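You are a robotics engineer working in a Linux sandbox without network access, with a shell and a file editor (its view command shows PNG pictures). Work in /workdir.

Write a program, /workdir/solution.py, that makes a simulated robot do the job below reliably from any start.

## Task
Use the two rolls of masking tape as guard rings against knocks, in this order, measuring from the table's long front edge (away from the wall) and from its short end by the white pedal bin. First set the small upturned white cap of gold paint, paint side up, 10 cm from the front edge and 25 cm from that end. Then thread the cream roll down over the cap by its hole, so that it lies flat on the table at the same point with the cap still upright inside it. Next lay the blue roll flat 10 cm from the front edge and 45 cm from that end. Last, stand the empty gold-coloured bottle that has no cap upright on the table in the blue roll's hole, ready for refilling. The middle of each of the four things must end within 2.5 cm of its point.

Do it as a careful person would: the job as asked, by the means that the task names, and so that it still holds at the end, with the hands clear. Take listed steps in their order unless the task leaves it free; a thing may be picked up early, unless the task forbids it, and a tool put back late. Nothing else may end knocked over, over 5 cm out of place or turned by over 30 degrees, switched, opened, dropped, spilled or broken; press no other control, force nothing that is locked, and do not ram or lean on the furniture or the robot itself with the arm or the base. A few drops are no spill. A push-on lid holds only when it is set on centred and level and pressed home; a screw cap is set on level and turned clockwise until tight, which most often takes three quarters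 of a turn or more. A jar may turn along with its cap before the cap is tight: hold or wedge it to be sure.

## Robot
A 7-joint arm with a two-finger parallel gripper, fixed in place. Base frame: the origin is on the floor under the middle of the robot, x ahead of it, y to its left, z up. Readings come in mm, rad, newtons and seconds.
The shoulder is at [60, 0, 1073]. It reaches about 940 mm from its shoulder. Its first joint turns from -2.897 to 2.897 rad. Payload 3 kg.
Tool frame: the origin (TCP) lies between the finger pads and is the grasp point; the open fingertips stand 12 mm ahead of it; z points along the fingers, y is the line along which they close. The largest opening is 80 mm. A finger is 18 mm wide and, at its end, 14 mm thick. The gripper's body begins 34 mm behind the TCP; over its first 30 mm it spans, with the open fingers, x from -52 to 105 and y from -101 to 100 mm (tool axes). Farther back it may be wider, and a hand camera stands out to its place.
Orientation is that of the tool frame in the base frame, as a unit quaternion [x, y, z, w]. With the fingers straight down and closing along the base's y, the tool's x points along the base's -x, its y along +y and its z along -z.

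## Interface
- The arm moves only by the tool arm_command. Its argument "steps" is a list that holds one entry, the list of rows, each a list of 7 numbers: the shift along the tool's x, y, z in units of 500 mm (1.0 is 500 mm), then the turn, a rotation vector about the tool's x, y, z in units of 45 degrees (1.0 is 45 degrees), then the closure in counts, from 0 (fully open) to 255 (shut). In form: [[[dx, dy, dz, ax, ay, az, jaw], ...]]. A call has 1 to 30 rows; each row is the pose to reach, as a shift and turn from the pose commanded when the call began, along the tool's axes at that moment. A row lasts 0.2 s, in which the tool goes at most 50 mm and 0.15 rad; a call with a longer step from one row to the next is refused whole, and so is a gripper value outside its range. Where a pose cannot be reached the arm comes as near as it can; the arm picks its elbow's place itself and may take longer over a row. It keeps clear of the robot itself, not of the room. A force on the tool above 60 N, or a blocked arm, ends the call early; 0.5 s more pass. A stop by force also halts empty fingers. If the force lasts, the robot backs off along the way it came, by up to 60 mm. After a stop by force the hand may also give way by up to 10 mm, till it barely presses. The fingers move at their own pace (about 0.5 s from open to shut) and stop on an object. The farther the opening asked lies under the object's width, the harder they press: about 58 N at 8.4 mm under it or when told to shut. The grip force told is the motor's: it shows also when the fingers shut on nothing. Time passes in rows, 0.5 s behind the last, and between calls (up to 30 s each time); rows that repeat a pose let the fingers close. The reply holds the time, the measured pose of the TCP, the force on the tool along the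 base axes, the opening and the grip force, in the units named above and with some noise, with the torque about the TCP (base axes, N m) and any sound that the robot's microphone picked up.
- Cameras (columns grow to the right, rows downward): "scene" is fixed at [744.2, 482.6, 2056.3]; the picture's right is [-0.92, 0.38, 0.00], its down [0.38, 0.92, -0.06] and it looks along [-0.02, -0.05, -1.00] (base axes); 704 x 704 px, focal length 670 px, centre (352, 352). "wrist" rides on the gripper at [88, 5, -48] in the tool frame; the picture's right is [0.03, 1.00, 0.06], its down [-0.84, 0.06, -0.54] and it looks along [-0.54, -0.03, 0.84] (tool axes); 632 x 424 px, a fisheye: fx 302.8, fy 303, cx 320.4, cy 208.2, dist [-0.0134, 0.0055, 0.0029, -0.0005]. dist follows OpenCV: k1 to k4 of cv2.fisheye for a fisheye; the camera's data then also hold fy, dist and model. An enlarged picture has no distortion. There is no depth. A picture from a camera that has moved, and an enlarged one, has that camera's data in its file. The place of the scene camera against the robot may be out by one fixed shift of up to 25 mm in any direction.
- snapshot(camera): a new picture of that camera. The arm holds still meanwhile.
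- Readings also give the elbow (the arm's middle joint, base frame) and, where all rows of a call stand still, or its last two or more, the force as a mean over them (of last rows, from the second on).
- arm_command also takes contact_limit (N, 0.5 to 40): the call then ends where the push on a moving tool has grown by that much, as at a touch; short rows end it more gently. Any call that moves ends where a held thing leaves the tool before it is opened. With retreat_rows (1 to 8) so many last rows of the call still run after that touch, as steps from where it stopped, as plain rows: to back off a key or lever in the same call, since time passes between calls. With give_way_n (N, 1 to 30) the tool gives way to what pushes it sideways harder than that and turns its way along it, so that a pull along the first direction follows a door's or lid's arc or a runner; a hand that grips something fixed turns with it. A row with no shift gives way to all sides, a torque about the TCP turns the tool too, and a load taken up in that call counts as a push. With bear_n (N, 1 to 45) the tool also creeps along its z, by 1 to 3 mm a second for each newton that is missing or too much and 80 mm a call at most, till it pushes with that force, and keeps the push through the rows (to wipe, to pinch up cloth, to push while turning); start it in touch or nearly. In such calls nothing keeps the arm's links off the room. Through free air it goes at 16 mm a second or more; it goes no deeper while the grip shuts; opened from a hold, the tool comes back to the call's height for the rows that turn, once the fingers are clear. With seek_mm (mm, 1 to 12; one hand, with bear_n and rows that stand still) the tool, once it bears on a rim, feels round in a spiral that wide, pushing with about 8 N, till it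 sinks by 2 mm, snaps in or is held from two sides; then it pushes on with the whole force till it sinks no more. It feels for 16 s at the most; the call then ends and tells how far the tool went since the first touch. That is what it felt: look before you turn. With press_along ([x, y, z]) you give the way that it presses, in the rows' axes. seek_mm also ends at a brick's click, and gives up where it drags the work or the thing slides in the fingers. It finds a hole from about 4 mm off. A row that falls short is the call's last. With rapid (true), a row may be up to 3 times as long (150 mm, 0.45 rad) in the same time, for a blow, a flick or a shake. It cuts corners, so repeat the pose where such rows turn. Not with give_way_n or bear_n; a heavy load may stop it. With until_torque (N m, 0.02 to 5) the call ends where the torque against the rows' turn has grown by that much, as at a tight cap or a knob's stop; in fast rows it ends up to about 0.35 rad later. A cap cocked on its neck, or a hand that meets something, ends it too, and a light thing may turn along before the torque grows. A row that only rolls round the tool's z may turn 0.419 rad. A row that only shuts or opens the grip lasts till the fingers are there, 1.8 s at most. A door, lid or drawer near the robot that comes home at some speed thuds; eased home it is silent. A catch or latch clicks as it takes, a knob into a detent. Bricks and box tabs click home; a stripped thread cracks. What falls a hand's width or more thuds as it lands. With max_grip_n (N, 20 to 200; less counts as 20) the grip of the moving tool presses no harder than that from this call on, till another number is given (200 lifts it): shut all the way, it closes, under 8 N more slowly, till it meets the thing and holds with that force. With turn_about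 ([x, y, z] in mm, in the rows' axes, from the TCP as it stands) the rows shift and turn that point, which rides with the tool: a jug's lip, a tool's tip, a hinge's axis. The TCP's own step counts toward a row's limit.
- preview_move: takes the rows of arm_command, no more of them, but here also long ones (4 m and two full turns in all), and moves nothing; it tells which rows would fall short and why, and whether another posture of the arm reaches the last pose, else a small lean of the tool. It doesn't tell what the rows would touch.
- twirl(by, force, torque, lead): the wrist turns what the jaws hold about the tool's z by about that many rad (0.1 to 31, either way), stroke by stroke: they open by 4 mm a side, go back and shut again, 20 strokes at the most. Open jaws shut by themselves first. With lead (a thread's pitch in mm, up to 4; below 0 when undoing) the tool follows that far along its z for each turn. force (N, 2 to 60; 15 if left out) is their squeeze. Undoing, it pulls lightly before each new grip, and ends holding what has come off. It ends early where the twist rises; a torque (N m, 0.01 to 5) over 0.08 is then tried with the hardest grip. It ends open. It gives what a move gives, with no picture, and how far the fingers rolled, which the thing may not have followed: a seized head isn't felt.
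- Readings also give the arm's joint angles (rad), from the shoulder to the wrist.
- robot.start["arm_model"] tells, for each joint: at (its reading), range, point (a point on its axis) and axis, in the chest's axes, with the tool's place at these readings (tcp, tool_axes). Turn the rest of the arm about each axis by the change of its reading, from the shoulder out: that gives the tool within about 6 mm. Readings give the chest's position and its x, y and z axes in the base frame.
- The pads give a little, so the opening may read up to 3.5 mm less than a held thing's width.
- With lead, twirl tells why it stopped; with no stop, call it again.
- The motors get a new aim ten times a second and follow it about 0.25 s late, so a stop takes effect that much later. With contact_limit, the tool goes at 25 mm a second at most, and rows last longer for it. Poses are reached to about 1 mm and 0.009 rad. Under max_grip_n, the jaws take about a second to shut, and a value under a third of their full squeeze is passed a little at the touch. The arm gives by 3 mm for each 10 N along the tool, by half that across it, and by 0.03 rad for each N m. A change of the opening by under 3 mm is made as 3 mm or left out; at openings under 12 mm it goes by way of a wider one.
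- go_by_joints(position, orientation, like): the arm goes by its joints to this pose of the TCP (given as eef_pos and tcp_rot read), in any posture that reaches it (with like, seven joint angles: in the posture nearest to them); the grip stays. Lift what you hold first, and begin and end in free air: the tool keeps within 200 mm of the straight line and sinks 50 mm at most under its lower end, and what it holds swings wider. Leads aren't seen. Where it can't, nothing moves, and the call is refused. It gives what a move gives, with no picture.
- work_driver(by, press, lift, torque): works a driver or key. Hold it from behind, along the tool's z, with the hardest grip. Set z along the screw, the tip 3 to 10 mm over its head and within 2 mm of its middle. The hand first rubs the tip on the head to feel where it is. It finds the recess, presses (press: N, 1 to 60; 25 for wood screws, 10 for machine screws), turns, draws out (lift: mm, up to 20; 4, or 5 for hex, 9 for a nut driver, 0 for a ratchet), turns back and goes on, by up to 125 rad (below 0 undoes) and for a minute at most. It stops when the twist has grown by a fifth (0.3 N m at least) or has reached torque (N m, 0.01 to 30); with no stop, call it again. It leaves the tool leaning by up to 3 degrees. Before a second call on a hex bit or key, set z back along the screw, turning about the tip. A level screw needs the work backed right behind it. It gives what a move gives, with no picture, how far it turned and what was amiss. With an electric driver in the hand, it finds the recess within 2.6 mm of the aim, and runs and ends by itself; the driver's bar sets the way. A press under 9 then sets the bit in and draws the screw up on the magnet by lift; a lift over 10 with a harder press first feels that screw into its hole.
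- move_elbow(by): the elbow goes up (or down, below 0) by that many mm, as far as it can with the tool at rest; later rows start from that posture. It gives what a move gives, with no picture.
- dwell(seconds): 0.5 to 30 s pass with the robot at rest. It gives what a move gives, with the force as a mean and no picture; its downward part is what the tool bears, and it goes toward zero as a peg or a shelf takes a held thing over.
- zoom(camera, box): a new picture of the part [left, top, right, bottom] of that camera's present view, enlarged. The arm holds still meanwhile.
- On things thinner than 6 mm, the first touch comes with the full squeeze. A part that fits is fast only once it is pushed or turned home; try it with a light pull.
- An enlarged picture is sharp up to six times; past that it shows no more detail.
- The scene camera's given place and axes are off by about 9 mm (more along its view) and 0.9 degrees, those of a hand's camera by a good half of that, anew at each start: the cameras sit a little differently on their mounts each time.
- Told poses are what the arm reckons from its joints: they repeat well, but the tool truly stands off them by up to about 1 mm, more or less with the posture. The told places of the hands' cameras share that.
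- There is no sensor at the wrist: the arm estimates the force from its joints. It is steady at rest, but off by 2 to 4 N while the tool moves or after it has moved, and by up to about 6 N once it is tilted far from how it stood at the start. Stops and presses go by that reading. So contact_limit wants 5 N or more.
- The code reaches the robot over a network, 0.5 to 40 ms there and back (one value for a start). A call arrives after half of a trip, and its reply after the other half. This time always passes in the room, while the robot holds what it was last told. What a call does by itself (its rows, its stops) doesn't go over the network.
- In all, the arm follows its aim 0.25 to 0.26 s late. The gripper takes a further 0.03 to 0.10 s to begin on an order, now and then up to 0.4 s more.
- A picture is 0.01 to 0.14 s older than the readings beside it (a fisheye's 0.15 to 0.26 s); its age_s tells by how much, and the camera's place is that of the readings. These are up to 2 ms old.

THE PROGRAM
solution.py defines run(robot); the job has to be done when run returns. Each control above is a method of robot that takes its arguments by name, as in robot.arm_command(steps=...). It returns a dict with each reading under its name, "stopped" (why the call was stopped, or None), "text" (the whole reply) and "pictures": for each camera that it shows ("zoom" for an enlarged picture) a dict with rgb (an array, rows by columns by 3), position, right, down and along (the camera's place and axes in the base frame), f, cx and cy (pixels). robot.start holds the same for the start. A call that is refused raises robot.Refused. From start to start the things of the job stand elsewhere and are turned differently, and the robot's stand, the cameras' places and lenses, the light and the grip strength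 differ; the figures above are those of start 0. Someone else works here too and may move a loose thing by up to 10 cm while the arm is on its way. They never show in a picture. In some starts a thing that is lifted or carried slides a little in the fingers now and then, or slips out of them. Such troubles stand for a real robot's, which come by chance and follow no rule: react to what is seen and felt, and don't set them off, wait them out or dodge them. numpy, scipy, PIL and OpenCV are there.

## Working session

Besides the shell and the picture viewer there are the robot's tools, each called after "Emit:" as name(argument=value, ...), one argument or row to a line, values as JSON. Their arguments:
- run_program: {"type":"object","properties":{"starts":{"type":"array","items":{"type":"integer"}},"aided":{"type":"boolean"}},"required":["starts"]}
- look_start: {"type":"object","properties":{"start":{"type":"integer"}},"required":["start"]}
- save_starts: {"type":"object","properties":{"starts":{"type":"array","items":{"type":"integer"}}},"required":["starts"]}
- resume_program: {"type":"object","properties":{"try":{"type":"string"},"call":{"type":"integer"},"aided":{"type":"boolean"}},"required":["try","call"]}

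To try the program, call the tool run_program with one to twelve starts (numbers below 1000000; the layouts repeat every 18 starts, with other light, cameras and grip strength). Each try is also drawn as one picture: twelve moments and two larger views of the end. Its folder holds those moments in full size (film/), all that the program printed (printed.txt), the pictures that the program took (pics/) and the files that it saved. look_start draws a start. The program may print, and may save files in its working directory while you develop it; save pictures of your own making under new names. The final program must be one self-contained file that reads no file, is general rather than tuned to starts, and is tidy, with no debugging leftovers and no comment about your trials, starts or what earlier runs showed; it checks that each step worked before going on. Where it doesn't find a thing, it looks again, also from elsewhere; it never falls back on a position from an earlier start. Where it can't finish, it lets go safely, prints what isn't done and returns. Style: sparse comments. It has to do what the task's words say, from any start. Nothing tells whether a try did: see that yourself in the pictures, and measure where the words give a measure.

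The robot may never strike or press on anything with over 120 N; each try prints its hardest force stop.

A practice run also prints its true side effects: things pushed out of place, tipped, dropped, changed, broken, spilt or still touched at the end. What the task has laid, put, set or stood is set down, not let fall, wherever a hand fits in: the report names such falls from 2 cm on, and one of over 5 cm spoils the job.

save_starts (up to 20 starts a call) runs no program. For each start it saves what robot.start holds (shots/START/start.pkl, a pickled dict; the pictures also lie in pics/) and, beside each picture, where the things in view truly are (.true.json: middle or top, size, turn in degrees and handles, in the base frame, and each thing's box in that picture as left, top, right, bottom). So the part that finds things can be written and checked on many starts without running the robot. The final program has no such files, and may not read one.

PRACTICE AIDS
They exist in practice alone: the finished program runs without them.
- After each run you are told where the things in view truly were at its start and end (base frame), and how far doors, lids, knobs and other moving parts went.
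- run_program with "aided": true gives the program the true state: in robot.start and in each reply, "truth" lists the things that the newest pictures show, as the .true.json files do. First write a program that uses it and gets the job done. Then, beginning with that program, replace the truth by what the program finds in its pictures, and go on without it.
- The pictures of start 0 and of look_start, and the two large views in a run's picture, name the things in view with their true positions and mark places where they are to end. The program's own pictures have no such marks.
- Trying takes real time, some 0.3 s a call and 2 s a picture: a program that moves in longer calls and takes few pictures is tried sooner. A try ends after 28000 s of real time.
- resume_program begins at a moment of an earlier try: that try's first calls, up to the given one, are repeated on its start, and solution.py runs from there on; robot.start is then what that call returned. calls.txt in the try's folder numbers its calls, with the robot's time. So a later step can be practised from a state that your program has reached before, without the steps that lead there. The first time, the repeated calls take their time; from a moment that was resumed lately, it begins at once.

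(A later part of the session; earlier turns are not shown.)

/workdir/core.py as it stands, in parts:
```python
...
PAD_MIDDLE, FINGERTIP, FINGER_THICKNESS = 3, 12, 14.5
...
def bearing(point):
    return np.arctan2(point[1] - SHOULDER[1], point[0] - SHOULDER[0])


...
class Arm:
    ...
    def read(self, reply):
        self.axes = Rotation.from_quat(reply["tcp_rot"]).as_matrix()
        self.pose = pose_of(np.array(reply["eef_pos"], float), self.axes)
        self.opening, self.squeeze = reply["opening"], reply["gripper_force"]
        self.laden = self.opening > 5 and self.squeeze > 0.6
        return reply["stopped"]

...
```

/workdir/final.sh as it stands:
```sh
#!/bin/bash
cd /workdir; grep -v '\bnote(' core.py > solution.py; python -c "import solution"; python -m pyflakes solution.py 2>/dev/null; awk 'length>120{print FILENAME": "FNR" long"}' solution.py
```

```bash
cd /workdir && sed -n 420,800p core.py
```

```text
    best = np.argmax(front.max(1) + 0.6 * end.max(1))
    note("edges", front[best].max() / np.median(front), end[best].max() / np.median(end), np.degrees(turns[best]), shifts[end[best].argmax()], shifts[front[best].argmax()])
    if min(fits[best].max() / np.median(fits) for fits in (front, end)) < 1.4:
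        raise Setback("the table's edges are not clear")
    corner = table.to_base([shifts[end[best].argmax()], shifts[front[best].argmax()]])
    return Table(corner, table.angle + turns[best], table.z)


class Clutter:
    """A height map of whatever else is on the table."""

    STEP, ORIGIN, SIZE = 3.0, np.array([-60, -60]), (350, 190)

    def __init__(self, shots, table, things):
        self.table = table
        uv = self.ORIGIN + self.STEP * np.indices(self.SIZE).T
        xy = table.to_base(uv)
        matches, weights = agreements(shots, at_height(xy, table.z))
        bare = [shrink((match > 0.8) & (weight > 0.15), 3) for match, weight in zip(matches, weights)]
        levels = np.arange(0, 121, 4, dtype=np.float32)
        fits = []
        for level in levels:
            # Nothing stands where cameras see through to the bare table.
            behind = [s.eye[:2] + (xy - s.eye[:2]) / (1 - level / (s.eye[2] - table.z)) for s in shots]
            through = sum(self.lookup(mask, spots) for mask, spots in zip(bare, behind))
            fits.append(agreement(shots, at_height(xy, table.z + level)) * ((through < 2) | (level < 16)))
        known = np.max(fits, 0) > 0.7
        heights = cv2.morphologyEx(levels[np.argmax(fits, 0)] * known, cv2.MORPH_OPEN, disc(3))
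        other = (uv.min(-1) > 0) & np.all([norm(xy - t.xy, axis=-1) > t.radius + 14 for t in things], 0)
        self.solid = heights * other
        self.doubtful = cv2.dilate(np.where(known, heights, np.float32(20)) * other, disc(7))

    def lookup(self, image, xy):
        cells = np.round((self.table.from_base(xy) - self.ORIGIN) / self.STEP).astype(int)
        cells = np.clip(cells, 0, np.array(self.SIZE) - 1)
        return image[cells[..., 1], cells[..., 0]]

    def depth(self, image, points):
        return max(0.0, np.max(self.lookup(image, points[..., :2]) + self.table.z - points[..., 2]))

    def cost(self, points):
        depth = self.depth(self.solid, points)
        return depth * (4 + depth / 4) + 0.5 * self.depth(self.doubtful, points - (0, 0, 4))


# ---------------------------------------------------------------- finding the things

def rim_fits(thing, shots, reach, step):
    """How well the thing's rims fit the shots, for places up to reach from it."""
    border = int(thing.radius / step) + 7
    points = thing.rim_middle + grid(0, (round(reach / step) + border) * step, step) @ swing(thing.slope).T[:2]
    slopes, cover = [0] * len(thing.kind.rims), 0
    for shot in shots:
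        rgb, seen = shot.sample(points)
        weight = shrink(seen, 5) * shot.weight(points)
        logs = np.log(blur(rgb, 0.9 / step) + 8)
        for k, (_, mix, _) in enumerate(thing.kind.rims):
            slope = np.stack(np.gradient(logs @ np.float32(mix), step)[::-1], -1)
            slopes[k] += slope * (weight / np.hypot(norm(slope, axis=-1), thing.kind.contrast))[..., None]
        cover += weight
    offsets = grid(0, border * step, step)
    least_cover = 0.55 * cv2.dilate(cover, np.ones(offsets.shape[:2])) + 0.002
    fits = 0
    for (radius, _, share), slope in zip(thing.kind.rims, slopes):
        beyond = thing.beyond_rim(offsets, radius)
        normals = np.gradient(beyond, step)[::-1]
        ring = np.exp(-(beyond / step) ** 2)
        ring /= ring.sum()
        outward = sum(cv2.filter2D(slope[..., k], -1, ring * normals[k]) for k in range(2))
        fits += share * outward / np.maximum(cv2.filter2D(cover, -1, ring), least_cover)
    inner = np.s_[border:-border, border:-border]
    return points[inner][..., :2], fits[inner]


def mean_colour(shots, points):
    total = count = 0
    for shot in shots:
        rgb, seen = shot.sample(points[None])
        weight = (seen * shot.weight(points))[0]
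        total, count = total + weight @ np.log(rgb[0] + 8), count + weight.sum()
    return total / (count + 1e-6)


def colours_match(thing, shots):
    def colour(radius, below=0):
        return mean_colour(shots, thing.top + at_height(circle(radius * thing.scale), -below))

    if thing.hole:
        red, _, blue = colour(50)
        return (blue - red > 0.2) == (thing.name == "blue roll")
    _, green, blue = inside = colour(7)
    if thing.name == "cap":
        rim = colour(14.7)
        return green - blue > rim[1] - rim[2] + 0.07 and rim[0] - rim[2] < 0.45
    body = colour(9, below=50)
    return green - blue > 0.15 and body[1] - body[2] > 0.2 and np.mean(colour(17) - inside) > 0


def refine(thing, shots, reach=4):
    xy, fits = rim_fits(thing, shots, reach, 0.7)
    best = np.unravel_index(np.argmax(fits), fits.shape)
    found = replace(thing, foot=np.r_[xy[best], thing.foot[2]], fit=float(fits[best]))
    return found if isinstance(found, Fallen) or colours_match(found, shots) else replace(thing, fit=0.0)


def locate(thing, shots, reach):
    """The thing at its best fitting place within reach; its "seen" tells if that is convincing."""
    xy, fits = rim_fits(thing, shots, reach, 2.0 if thing.hole else 1.4)
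    peaks = fits == cv2.dilate(fits, np.ones((9, 9)))
    spots = xy[peaks][np.argsort(-fits[peaks])[:3]]
    return best_of(refine(replace(thing, foot=np.r_[spot, thing.foot[2]]), shots) for spot in spots)


def best_of(things):
    return max(things, key=lambda thing: thing.fit)


def resize(thing, shots):
    for step in (0.03, 0.008):
        thing = best_of([refine(replace(thing, scale=thing.scale + k * step), shots, 6) for k in (0, -1, 1, -2, 2)])
    return thing


def tilt(roll, shots):
    """The roll with one side up on something, if that fits the shots clearly better than lying flat."""
    def aslant(near, slope, reach):
        return refine(replace(near, foot=np.r_[near.xy, roll.foot[2] + roll.radius * norm(slope)], slope=slope),
                      shots, reach)

    found = best_of(aslant(roll, slope, 14) for size in (0.1, 0.2, 0.3) for slope in circle(size, 8))
    for step in (0.04, 0.02):
        found = best_of(aslant(found, slope, 3) for slope in grid(found.slope, step, step).reshape(-1, 2))
    note("tilt", roll, found, found.slope)
    return found if found.fit > roll.fit + 0.08 and norm(found.slope) > 0.05 else roll


def locate_fallen(bottle, shots, reach):
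    found = best_of(locate(Fallen(bottle.name, bottle.foot, bottle.scale, heading=heading), shots, reach)
                    for heading in np.radians(range(0, 360, 8)))
    return best_of(refine(replace(found, heading=found.heading + np.radians(flip + turn)), shots, 24)
                   for flip in (0, 180) for turn in range(-6, 7))


def locate_any_size(thing, shots, reach):
    for scale in (1.0, 0.95, 1.05, 0.9, 1.1):
        found = resize(locate(replace(thing, scale=scale), shots, reach), shots)
        if found.seen:
            return found
    return replace(thing, fit=0.0)


# ---------------------------------------------------------------- planning

def slab(x0, x1, y0, y1, z):
    xs, ys = (np.linspace(a, b, int(abs(b - a) / 9) + 2) for a, b in ((x0, x1), (y0, y1)))
    return at_height(np.stack(np.meshgrid(xs, ys), -1), z).reshape(-1, 3)


HAND_BODY = np.vstack([
    slab(-19, 19, -102, 102, -35), slab(-25, 25, -103, 103, -60), slab(-31, 31, -103, 103, -90),
    slab(-53, -28, -17, 17, -45), slab(72, 112, -22, 22, -40), slab(30, 112, -22, 22, -68),
    slab(-45, 45, -45, 45, -110)])


def hand_points(pose, opening):
    """Points on the lower faces of the hand."""
    inner = opening / 2
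    finger = np.vstack([slab(-9, 9, inner, inner + FINGER_THICKNESS, z) for z in (12, 3, -6)]
                       + [slab(-10, 10, inner + 12, inner + 21, -15), slab(-11, 11, inner + 12, inner + 27, -23)])
    return pose[:3] + np.vstack([finger, finger * (1, -1, 1), HAND_BODY]) @ axes_of(pose).T


def open_to_take(thing, others):
    hole_is_filled = thing.hole and any(norm(other.xy - thing.xy) < 14 for other in others)
    return open_to_leave(thing) if hole_is_filled else thing.width + 20


def open_to_leave(thing):
    return thing.width + 8


def crowding(points, others):
    gaps = np.array([other.gap(points) for other in others])
    return np.inf if np.any(gaps < 5) else np.sum(80 * np.exp(-gaps / 8))


def grasps(thing, opening):
    """Poses that take a solid thing across its middle, or a roll by its wall, as low as the hand fits."""
    out = unit(bearing(thing.xy))
    for turn, lean in thing.grip_angles():
        yaw = bearing(thing.xy) + turn
        towards = out if thing.hole else unit(yaw) * np.sign(np.cos(turn))
        pose = np.r_[0, 0, 0, yaw, lean * towards + thing.slope]
        axes = axes_of(pose)
        for spot in thing.grip_spots(axes[:2, 1]):
            pose[:3] = np.r_[spot, 0] - PAD_MIDDLE * axes[:, 2]
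            points = hand_points(pose, opening)
            floor = np.maximum(thing.rise_at(points[:, :2]), -thing.radius * norm(thing.slope))
            height = np.max(floor + np.where(thing.side_gaps(points) < 2, thing.height + 5, 3.5) - points[:, 2])
            grasp = shifted(pose, up=thing.foot[2] + height)
            if height - thing.rise_at(spot) <= thing.height - thing.kind.grip_depth and reachable(grasp):
                yield grasp


class Hold:
    """How a thing sits in the hand once the pads have squared it up."""

    def __init__(self, thing, pose):
        self.thing = thing = thing.as_held(pose)
        self.heading = thing.heading - pose[3]
        pad = pose[:3] + PAD_MIDDLE * axes_of(pose)[:, 2]
        axes = swing(thing.slope).T @ axes_of(pose)
        closing = np.r_[axes[:2, 1] / norm(axes[:2, 1]), 0]
        self.upright = Rotation.align_vectors([closing], [axes[:, 1]])[0].as_matrix() @ axes
        to_foot = (thing.top - pad) @ swing(thing.slope) - (0, 0, thing.height)
        self.foot = to_foot @ self.upright + (0, 0, PAD_MIDDLE)
        self.possible_sag = 2 * thing.radius * abs(axes[2, 1])

    def pose_at(self, foot, turn):
        axes = Rotation.from_euler("z", turn).as_matrix() @ self.upright
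        return pose_of(foot - axes @ self.foot, axes)

    def thing_at(self, pose):
        foot = pose[:3] + axes_of(pose) @ self.foot
        return replace(self.thing, foot=foot, slope=np.zeros(2), heading=self.heading + pose[3])

    def points(self, pose):
        return np.vstack([hand_points(pose, open_to_leave(self.thing)), self.thing_at(pose).underside()])


def posture_cost(pose):
    return 1.5 * abs(pose[3] - bearing(pose) - YAW_MIDDLE) + 40 * norm(pose[4:]) + 40 * abs(axes_of(pose)[2, 1])


def best_release(hold, start, foot, others, clutter):
    best = np.inf, None
    for turn in np.radians(range(0, 360, 15)):
        pose = hold.pose_at(foot, turn)
        if any(norm(other.xy - foot[:2]) < hold.thing.hole for other in others):
            # The hole has to take the inner finger as well as the thing that is ringed.
            towards = pose[:2] - foot[:2]
            pose = shifted(pose, towards / norm(towards) * (FINGER_THICKNESS + 3) / 2)
        if reachable(pose):
            points = hold.points(pose)
            cost = crowding(points, others) + clutter.cost(points) + posture_cost(pose) + 2 * abs(pose[3] - start[3])
            if isinstance(hold.thing, Fallen):
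                # With its neck roughly towards the robot, the next grasp can stand it up.
                cost += 40 - 40 * np.cos(hold.thing_at(pose).heading - bearing(foot) - np.radians(140))
            if cost < best[0]:
                best = cost, pose
    return best


def best_grasp(thing, foot, others, clutter, failed=()):
    """The grasp with most room, both where the thing is and where it goes; None if there is none."""
    ranked, opening = [], open_to_take(thing, others)
    for pose in grasps(thing, opening):
        points = hand_points(pose, opening)
        repeats = sum(norm((pose - other)[:4] * (1, 1, 1, 40)) < 15 for other in failed)
        stays_fallen = isinstance(thing.as_held(pose), Fallen)
        cost = crowding(points, others) + clutter.cost(points) + posture_cost(pose)
        ranked.append((cost + 30 * repeats + 150 * stays_fallen, pose))
    least, best = np.inf, None
    for cost, pose in sorted(ranked, key=lambda entry: entry[0])[:40]:
        if cost < least:
            cost += best_release(Hold(thing, pose), pose, foot, others, clutter)[0]
            if cost < least:
                least, best = cost, pose
    note("grasp cost", thing.name, least)
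    return best


def carry_route(hold, start, end, others, clutter):
    """Poses from above start to above end, over the table and no higher than obstacles ask for."""
    routes = []
    shares = np.linspace(0, 1, 16)[:, None]
    for aside in (0, -50, 50, -100, 100, -150, 150):
        via = shifted((start + end) / 2, aside * clutter.table.axes[1])
        if aside and not (reachable(via) and clutter.table.from_base(hold.thing_at(via).xy).min() > 50):
            continue
        poses = np.vstack([start + shares * (via - start), via + shares * (end - via)])
        points = np.vstack([hold.points(pose) for pose in poses])
        needs = [np.max((other.top[2] - points[:, 2]) * (other.side_gaps(points) < 15)) for other in others]
        lift = max(25, max(clutter.depth(clutter.solid, points), *needs) + max(14, hold.possible_sag))
        routes.append((lift + 0.1 * abs(aside), [shifted(pose, up=lift) for pose in (start, via, end)]))
    return min(routes, key=lambda route: route[0])[1]


# ---------------------------------------------------------------- the arm

class Arm:
    def __init__(self, robot):
        self.robot = robot
        self.jaw = 0
        self.mount_error = np.zeros(6)
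        self.read(robot.start)
        camera = robot.start["pictures"]["wrist"]
        self.eye = (np.array(camera["position"]) - self.pose[:3]) @ self.axes
        along = np.array(camera["along"]) @ self.axes
        self.gaze = np.arctan2(-along[0], along[2]) - 0.15

    def read(self, reply):
        self.axes = Rotation.from_quat(reply["tcp_rot"]).as_matrix()
        self.pose = pose_of(np.array(reply["eef_pos"], float), self.axes)
        self.opening, self.squeeze = reply["opening"], reply["gripper_force"]
        self.laden = self.opening > 5 and self.squeeze > 0.6
        return reply["stopped"]

    def send(self, rows, **limits):
        steps = [[[float(value) for value in (*row, self.jaw)] for row in rows]]
        return self.read(self.robot.arm_command(steps=steps, **limits))

    def move(self, *route, speed=200, **limits):
        """Go through the poses. Gives the reason if the arm was stopped, else None."""
        poses = [self.pose]
        for pose in route:
            change = pose - poses[-1]
            count = int(max(norm(change[:3]) / (0.2 * speed), (abs(change[3]) + norm(change[4:])) / 0.12)) + 1
            poses += list(np.linspace(poses[-1], pose, count + 1)[1:])
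        poses = poses[1:] + poses[-1:]
        while poses:
            batch = np.array(poses[:30])
            stopped = self.send([self.row_to(pose) for pose in batch], **limits)
            misses = norm(batch[:, :3] - self.pose[:3], axis=1)
            # A lightly held thing that settles in the fingers is reported as lost.
            if stopped and not ("left the tool" in stopped and self.laden):
                return stopped
            if not stopped and misses[-1] > 6:
                return "the arm fell short"
            poses = poses[np.argmin(misses) + 1 if stopped else 30:]
        return None

    def row_to(self, pose):
        turn = Rotation.from_matrix(self.axes.T @ axes_of(pose)).as_rotvec()
        return np.r_[(pose[:3] - self.pose[:3]) @ self.axes / 500, turn / (np.pi / 4)]

    def set_opening(self, width, **limits):
        self.jaw = np.clip(255 * (1 - width / 80), 0, 255)
        self.send(np.zeros((3, 6)), **limits)

    def pinch(self, width):
        """Close lightly, in the jaws' least steps: a longer one, or one from contact, may squeeze hard."""
        for slack in np.arange(4.4, 1, -0.7):
            self.set_opening(width + slack, max_grip_n=200)
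            for _ in range(2):
                self.set_opening(self.opening - LEAST_JAW_STEP)
                if self.squeeze > 1.8:
                    return

    def rise(self, z):
        if self.pose[2] < z - 5:
            self.move(shifted(self.pose, up=z - self.pose[2]), speed=120)

    def shoot(self):
        return Shot(self.robot.snapshot(camera="wrist")["pictures"]["wrist"], self)

    def look(self, eye, target, turn=0.0):
        """A picture of target from eye, or from as near to there as the arm gets."""
        out = np.r_[unit(bearing(eye)), 0]
        for nearer in sorted(range(-200, 600, 20), key=abs):
            place = eye - nearer * out
            yaw = bearing(eye) + turn
            pose = np.r_[place, yaw, lean_of(target - place) - self.gaze * unit(yaw)]
            pose[:3] -= axes_of(pose) @ self.eye
            if reachable(shifted(pose, 30 * out[:2])) and norm(pose[:2] - SHOULDER[:2]) > 300:
                self.move(pose)
                if norm(self.pose[:3] - pose[:3]) > 6: note("look stopped", self.pose - pose)
                break
        return self.shoot()


# ---------------------------------------------------------------- the job

class Job:
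    def __init__(self, robot):
        self.robot = robot
        self.arm = Arm(robot)
        self.table = self.clutter = self.hold = None
        self.things = {}
        self.fresh = set()
        self.failed_grasps = []
```

```bash
cd /workdir && sed -n 800,1150p core.py
```

```text
        self.failed_grasps = []
        self.steps_done = 0

    def first_bearing(self):
        """Where to look first: towards the blue roll, if the scene camera shows it."""
        shot = Shot(self.robot.start["pictures"]["scene"])
        guess = Thing("blue roll", np.r_[SHOULDER[:2], ROUGH_TABLE_HEIGHT])
        roll = best_of(locate(replace(guess, scale=scale), [shot], 1000) for scale in (0.94, 1.02))
        note("hint", roll)
        return bearing(roll.xy if roll.fit > 0.3 else self.arm.pose)

    def find_table(self):
        arm, shots = self.arm, []
        first = self.first_bearing()
        for sweep in (range(-20, 66, 17), range(73, 110, 12), range(-5, -80, -17)):
            for k, degrees in enumerate(sweep):
                out = unit(np.clip(first + np.radians(degrees), -2, 2))
                radius = (540, 360)[k % 2]
                shots.append(arm.look(np.r_[SHOULDER[:2] + radius * out, ROUGH_TABLE_HEIGHT + 440],
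                                      np.r_[SHOULDER[:2] + (270 + radius / 2) * out, ROUGH_TABLE_HEIGHT],
                                      (0, 0.8, 0, -0.6)[k % 4]))
            try:
                table = rough_table(shots, self.calibrate(shots, ROUGH_TABLE_HEIGHT))
                close = self.scan(table)
                table.z = self.calibrate(shots + close, table.z)
                self.table = exact_table(shots + close, table)
                return shots + close
            except Setback as setback:
                print(f"Looking further for the table: {setback}.")
        raise GiveUp("the table's corner was not found")

    def calibrate(self, shots, z, touched=False):
        self.arm.mount_error, z = calibrate(shots, z, touched)
        for shot in shots:
            shot.remount(self.arm.mount_error)
        note("mount", self.arm.mount_error[:3], np.degrees(self.arm.mount_error[3:]), z)
        return z

    def scan(self, table):
        """Pictures along the front of the table, with the hand turned differently for each."""
        views = (((0, 150), (70, 140), 0), ((200, 210), (220, 150), -1.3), ((330, -20), (390, 170), 0.6),
                 ((450, 270), (500, 210), -0.8), ((580, 30), (660, 170), 1.5), ((660, 220), (770, 190), 0.2))
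        return [self.arm.look(np.r_[table.to_base(eye), table.z + 320], np.r_[table.to_base(target), table.z], turn)
                for eye, target, turn in views]

    def survey(self):
        shots = self.find_table()
        note("table", self.table.corner, np.degrees(self.table.angle), self.table.z, self.goal("cap"), self.goal("bottle"))
        for name in KINDS:
            self.things[name] = self.search(Thing(name, self.goal("bottle")), shots)
            note("found", self.things[name])
        self.clutter = Clutter(shots, self.table, self.things.values())
        surveyed = list(self.things.values())
        self.refresh()
        z = self.touch_table()
        note("touched", z, z - self.table.z)
        if abs(z - self.table.z) < 6:
            self.table.z = self.calibrate(shots, z, touched=True)
            for thing in surveyed:
                measured = resize(replace(thing, foot=np.r_[thing.xy, z]), shots)
                self.things[thing.name] = replace(measured, foot=np.r_[self.things[thing.name].xy, z])
                note("sized", measured)

    def touch_table(self):
        """The table's height, felt with the fingertips on a bare spot."""
        def cost(pose):
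            points = hand_points(pose, 30)
            room = min(thing.gap(points) for thing in self.others())
            return self.clutter.cost(points) - min(room, 60) + 0.03 * norm(pose[:3] - self.goal("cap"))

        spots = [self.table.to_base(uv) for uv in itertools.product(range(150, 600, 30), (50, 80, 110, 140))]
        poses = [np.r_[xy, self.table.z + FINGERTIP, bearing(xy) + turn, 0, 0] for xy in spots for turn in (0, 0.8, 1.6)]
        pose = min(filter(reachable, poses), key=cost)
        self.arm.move(shifted(pose, up=TRAVEL_HEIGHT), shifted(pose, up=70))
        self.arm.set_opening(30)
        self.lower(pose, 8)
        z = self.arm.pose[2] - FINGERTIP
        self.arm.rise(self.table.z + TRAVEL_HEIGHT)
        self.arm.set_opening(80)
        return z

    def search(self, thing, shots=None):
        """Find a thing anywhere along the front of the table."""
        thing = thing.upright_at(self.goal("bottle"))
        for _ in range(2):
            shots = shots or self.scan(self.table)
            found = locate_any_size(thing, shots, 520)
            if thing.name == "bottle" and not found.seen:
                found = locate_fallen(thing, shots, 520)
            if found.seen:
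                return found
            shots = None
        raise GiveUp(f"the {thing.name} was not found on the table")

    def view(self, point, side=0):
        """A picture from above, or from one side; notes which things it shows in their known places."""
        self.arm.rise(self.table.z + TRAVEL_HEIGHT)
        eye = point[:2] + 70 * unit(bearing(point) + np.pi - 1.5 * side)
        shot = self.arm.look(np.r_[eye, self.table.z + 290], np.r_[point[:2], self.table.z + 20], 0.5)
        for name, thing in self.things.items():
            if shot.weight(thing.top) > 0.3:
                found = refine(thing, [shot])
                note("  view", found, shot.weight(thing.top))
                if found.clear:
                    self.things[name] = found
                    self.fresh.add(name)
        return shot

    def refresh(self):
        """Make sure of where each thing is now: the rolls first, since one may hide the cap."""
        while stale := [thing for name, thing in self.things.items() if name not in self.fresh]:
            thing = min(stale, key=lambda t: (not t.hole, norm(t.xy - self.arm.pose[:2])))
            shot = self.view(thing.xy)
            if thing.name not in self.fresh:
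                self.things[thing.name] = self.find_again(thing, shot)
                self.fresh.add(thing.name)

    def find_again(self, thing, shot):
        shots = [shot] + [self.view(thing.xy, side) for side in (-1, 1)]
        found = locate(thing.upright_at(np.r_[thing.xy, self.table.z]), shots, 200)
        if thing.hole:
            found = tilt(found, shots)
        elif thing.name == "bottle" and not found.seen:
            found = locate_fallen(thing, shots, 200)
        note("refound", found)
        if found.seen:
            return found
        if thing.name == "cap" and self.upset():
            roll = self.things[self.upset()[0]]
            under_high_side = roll.xy + 0.8 * roll.radius * unit(np.arctan2(*roll.slope[::-1]))
            return thing.upright_at(np.r_[under_high_side, self.table.z]) if roll.slope.any() else thing
        return self.search(thing)

    def goal(self, name):
        return np.r_[self.table.to_base(dict(STEPS)[name]), self.table.z]

    def others(self, *names):
        return [thing for name, thing in self.things.items() if name not in names]

    def upset(self):
        return [name for name, thing in self.things.items() if isinstance(thing, Fallen) or thing.slope.any()
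                or any(thing.lies_on(other) for other in self.others(name))]

    def remaining(self):
        return [name for name, _ in STEPS[self.steps_done:]]

    def review(self):
        """Go back to the first step whose result is not seen to hold."""
        if self.steps_done == 1 and norm(self.things["cream roll"].foot - self.things["cap"].foot) < 5:
            self.steps_done = 2  # It lies so evenly round the cap that no finger fits between them.
        for step, (name, _) in enumerate(STEPS[:self.steps_done]):
            built_on_next = step == self.steps_done - 1 and name in CENTRED_ON.values()
            leeway = NEAR_ENOUGH_TO_BUILD_ON if built_on_next else NEAR_ENOUGH
            if name in self.upset() or norm(self.things[name].foot - self.goal(name)) > leeway:
                self.steps_done = step
                return

    def destination(self, name):
        return self.things[CENTRED_ON[name]].foot if name in CENTRED_ON else self.goal(name)

    def parking_place(self, thing):
        """The nearest bare spot that is well away from the other things and from both points."""
        avoid = self.others(thing.name) + [self.things[name].upright_at(self.goal(name))
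                                           for name in ("cream roll", "blue roll")]

        def cost(foot):
            points = replace(thing, foot=foot, scale=thing.scale * 1.2).underside()
            tight = sum(max(0, 110 - other.gap(points)) ** 2 for other in avoid) / 10
            hand_room = foot + at_height(np.vstack([circle(70), circle(105)]), 25)
            return tight + 10 * self.clutter.cost(np.vstack([points, hand_room])) + 0.3 * norm(foot[:2] - thing.xy)

        spots = self.table.to_base(list(itertools.product(range(80, 800, 20), range(70, 220, 20))))
        spots = spots[(norm(spots - SHOULDER[:2], axis=1) < EASY_REACH) & (norm(spots - thing.xy, axis=1) > 60)]
        return min(at_height(spots, self.table.z), key=cost)

    def next_move(self, name, foot, waiting=()):
        """The move of this thing to foot, or else the move that clears the way for it."""
        thing = self.things[name]
        grasp = best_grasp(thing, foot, self.others(name), self.clutter, self.failed_grasps)
        if grasp is not None:
            return name, grasp, foot
        movable = [other for other, _ in STEPS[::-1] if other != name and other not in waiting]
        for count in range(1, len(movable) + 1):
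            for blockers in itertools.combinations(movable, count):
                if best_grasp(thing, foot, self.others(name, *blockers), self.clutter) is not None:
                    return self.next_move(blockers[0], self.parking_place(self.things[blockers[0]]), (*waiting, name))
        raise GiveUp(f"the hand has no way to move the {name}")

    def check_place(self, name, shot):
        """Raises unless the shot shows the thing where it was; gives the small correction."""
        thing = self.things[name]
        found = refine(thing, [shot], 8)
        note("  close", found, found.xy - thing.xy)
        shift = found.xy - thing.xy
        if isinstance(thing, Fallen):
            shift = thing.axes[1] * (thing.axes[1] @ shift)  # Seen aslant, its ends mislead.
        if found.fit < 0.75 * thing.kind.least_fit or norm(shift) > 5:
            raise Setback(f"the {name} is not where it was")
        self.things[name] = replace(thing, foot=thing.foot + np.r_[shift, 0])
        return shift

    def check_surroundings(self, name, shot):
        for other in self.others(name):
            found = locate(other, [shot], 120)
            if found.fit > 0.75 and norm(found.xy - other.xy) > 12 and shot.weight(found.top) > 0.5:
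                note("  moved", found)
                raise Setback(f"the {other.name} has moved")

    def check_slide(self):
        held, shots = self.hold.thing_at(self.arm.pose), [self.arm.shoot()]
        sunk = best_of(refine(held.upright_at(held.foot - (0, 0, depth)), shots, 3) for depth in range(9, 28, 3))
        note("  slide", sunk.fit)
        if sunk.fit > 0.6:
            raise Setback("it slid down in the fingers")

    def go(self, *route, **how):
        stopped = self.arm.move(*route, **how)
        if self.hold: note("  carried", stopped, self.arm.opening, self.arm.squeeze)
        if self.hold and not self.gripping():
            raise Setback("it slipped")
        if stopped:
            raise Setback(stopped)

    def gripping(self):
        return self.arm.laden and abs(self.arm.opening - self.hold.thing.width + 1) < 5

    def pick(self, name, grasp):
        arm, thing = self.arm, self.things[name]
        camera_above = (axes_of(grasp) @ arm.eye)[2]
        low = max(thing.top[2] + 28, thing.top[2] + 65 - camera_above, grasp[2] + 36)
        high = max(self.table.z + TRAVEL_HEIGHT, low + 40)
        for z, opening in ((high, 80), (low, open_to_take(thing, self.others(name)))):
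            self.go(shifted(grasp, up=z - grasp[2]), speed=160)
            arm.set_opening(opening)
            shot = arm.shoot()
            grasp = shifted(grasp, self.check_place(name, shot))
            self.check_surroundings(name, shot)
        thing = self.things[name]
        arm.move(grasp, speed=25, contact_limit=7)
        note("  at grasp", arm.pose - grasp, arm.opening)
        if norm(arm.pose[:3] - grasp[:3]) > 4:
            raise Setback("the fingers met something on the way down")
        if thing.kind.grip_force:
            arm.set_opening(0, max_grip_n=thing.kind.grip_force)
        else:
            arm.pinch(thing.width)
        self.hold = Hold(thing, arm.pose)
        note("  gripped", arm.opening, arm.squeeze, thing.width)
        if not self.gripping():
            self.let_go()
            raise Setback("the fingers did not close on it properly")

    def carry(self, foot):
        """Bring the held thing over foot. Gives the pose in which it will stand there."""
        arm, hold = self.arm, self.hold
        others = self.others(hold.thing.name)
        _, release = best_release(hold, arm.pose, foot, others, self.clutter)
        if release is None:
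            raise Setback("there is no room to set it down")
        start = shifted(arm.pose, up=release[2] - arm.pose[2])
        route = carry_route(hold, start, release, others, self.clutter)
        note("  route", route[0] - start, release)
        self.go(route[0], speed=60)
        if hold.thing.name == "cream roll":
            self.check_slide()
        self.go(*route[1:], speed=100)
        shot = arm.shoot()
        self.check_surroundings(hold.thing.name, shot)
        if hold.thing.name == "bottle" and norm(self.things["blue roll"].foot - foot) < 30:
            self.check_place("blue roll", shot)
        return release

    def place(self, foot):
        release = self.carry(foot)
        self.lower(release)
        if not self.gripping():
            raise Setback("it slipped")
        if self.arm.pose[2] - release[2] > 14 + self.hold.possible_sag:
            raise Setback("it met something on the way down")
        self.let_go()

    def lower(self, pose, beyond=3):
        """Down towards pose and a little beyond, until something is touched."""
        near = shifted(pose, up=10)
        if self.arm.pose[2] < near[2] or not self.arm.move(near, speed=25, contact_limit=7):
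            self.arm.move(shifted(pose, up=-beyond), speed=8, contact_limit=6)
        note("  touch", self.arm.pose - pose)

    def let_go(self):
        thing = self.hold.thing_at(self.arm.pose)
        self.things[thing.name] = replace(thing, foot=np.r_[thing.xy, self.table.z])
        self.hold = None
        if self.arm.opening > 5:
            self.arm.set_opening(max(open_to_leave(thing), self.arm.opening + 6))
        self.arm.move(shifted(self.arm.pose, up=45), speed=50)

    def put_aside(self):
        """Free the hand of a thing that could not be placed."""
        held = self.hold.thing_at(self.arm.pose)
        if self.gripping() and any(norm(t.xy - held.xy) < t.radius + held.radius + 5 for t in self.others(held.name)):
            with contextlib.suppress(Setback):
                self.carry(self.parking_place(held))
        if self.arm.laden:
            self.lower(shifted(self.arm.pose, up=self.table.z - self.hold.thing_at(self.arm.pose).foot[2]))
        self.let_go()

    def withdraw(self):
        if self.hold:
            self.put_aside()
        if self.table:
            self.arm.rise(self.table.z + TRAVEL_HEIGHT)
        self.arm.set_opening(80)
        self.fresh.clear()

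    def make_a_move(self):
        name = next((name for name in self.upset() if self.things[name].hole), self.remaining()[0])
        foot = self.parking_place(self.things[name]) if name in self.upset() else self.destination(name)
        name, grasp, foot = self.next_move(name, foot)
        note("MOVE", name, grasp, foot)
        try:
            self.pick(name, grasp)
            self.place(foot)
            if name == self.remaining()[0]:
                self.steps_done += 1
        except Setback as setback:
            print(f"Starting again with the {name}: {setback}.")
            self.failed_grasps.append(grasp)
        self.withdraw()

    def work(self):
        self.survey()
        for _ in range(MOST_MOVES):
            self.make_a_move()
            self.refresh()
            self.review()
            if not self.remaining():
                return
            if len(self.failed_grasps) >= MOST_SETBACKS:
                break
        raise GiveUp("too many attempts")


def run(robot):
    job = Job(robot)
    try:
        job.work()
        print("Done: the cap stands in the cream roll and the bottle in the blue roll, each at its point.")
    except (GiveUp, Setback, robot.Refused) as reason:
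        job.withdraw()
        print(f"Stopped: {reason}. Not done: {', '.join(job.remaining())}.")
```

```bash
cd /workdir && cp core.py core_v4.py && python - <<'EOF'
s=open('core.py').read()
old="""        poses = [np.r_[xy, self.table.z + FINGERTIP, bearing(xy) + turn, 0, 0] for xy in spots for turn in (0, 0.8, 1.6)]
"""
new="""        poses = [np.r_[xy, self.table.z + FINGERTIP, bearing(xy) + turn, 0, 0]
                 for xy in spots for turn in (0, 0.8, 1.6)]
"""
assert s.count(old)==1
open('core.py','w').write(s.replace(old,new))
EOF
./final.sh; grep -n "note\b\|truth\|open(\|import\|print(" solution.py; wc solution.py; md5sum solution.py; cat summ.py; ls; ls runs 2>/dev/null | tail
```

```text
6:import contextlib
7:import itertools
8:from dataclasses import dataclass, field, replace
10:import cv2
11:import numpy as np
12:from numpy.linalg import norm
13:from scipy.optimize import least_squares
14:from scipy.spatial.transform import Rotation
823:                print(f"Looking further for the table: {setback}.")
1105:            print(f"Starting again with the {name}: {setback}.")
1126:        print("Done: the cap stands in the cream roll and the bottle in the blue roll, each at its point.")
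1129:        print(f"Stopped: {reason}. Not done: {', '.join(job.remaining())}.")
 1129  5807 51224 solution.py
21badded0bf0e38b3e013b8a629255b7  solution.py
"""One line per run from its log, with anything unusual."""
import sys,glob,re
def nums(s): return [float(x) for x in re.findall(r'-?\d+\.?\d*',s)]
for d in sorted(glob.glob(f'runs/{sys.argv[1]}*')):
    if not glob.glob(d+'/log.txt'): continue
    L=open(d+'/log.txt').read().splitlines(); g=lambda k:[l for l in L if k in l]
    fit=lambda k:' '.join(l.split('fit=')[1][1:4] for l in g(k))
    cl=[float(l.split('fit=')[1][:4]) for l in g(']   close ')]
    tilts=[int(L[i-1].split('tilt')[1].split()[0]) for i,l in enumerate(L) if 'carried' in l and 'TRUE' in L[i-1]]
    print(d[5:],'edge',[nums(l)[2:4] for l in g(' edges ')],'dz',[nums(l)[-1] for l in g('] touched')],'found',fit('] found'),'close>=',min(cl or [0]),
      'moves',''.join(l.split('MOVE ')[1][:2]+' ' for l in g('MOVE')),'touch',[round(nums(l)[4]) for l in g('  touch ')[1:]],'tilt',max(tilts or [0]))
    for l in L:
        if ('PRINT' in l and 'Done' not in l) or 'SOUND' in l or 'look stopped' in l or 'Error' in l or ('STOP' in l and 'as was asked' not in l): print('     ',l[:130])
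build.sh
core.py
core_v1.py
core_v2.py
core_v3.py
core_v4.py
devtail.py
ed.py
final.sh
grips.py
mc.py
mont.py
pic.py
pics
pinches.py
probe1.py
probe2.py
probe3.py
probe4.py
probe5.py
replay.py
runs
shots
solution.py
start0
summ.py
surv.pkl
t1.py
t2.py
t3.py
t4.py
t5.py
t6.py
t7.py
v
vis.py
027_start40
027_start48
027_start49
027_start50
027_start51
027_start52
027_start53
027_start59
027_start61
027_start62
```

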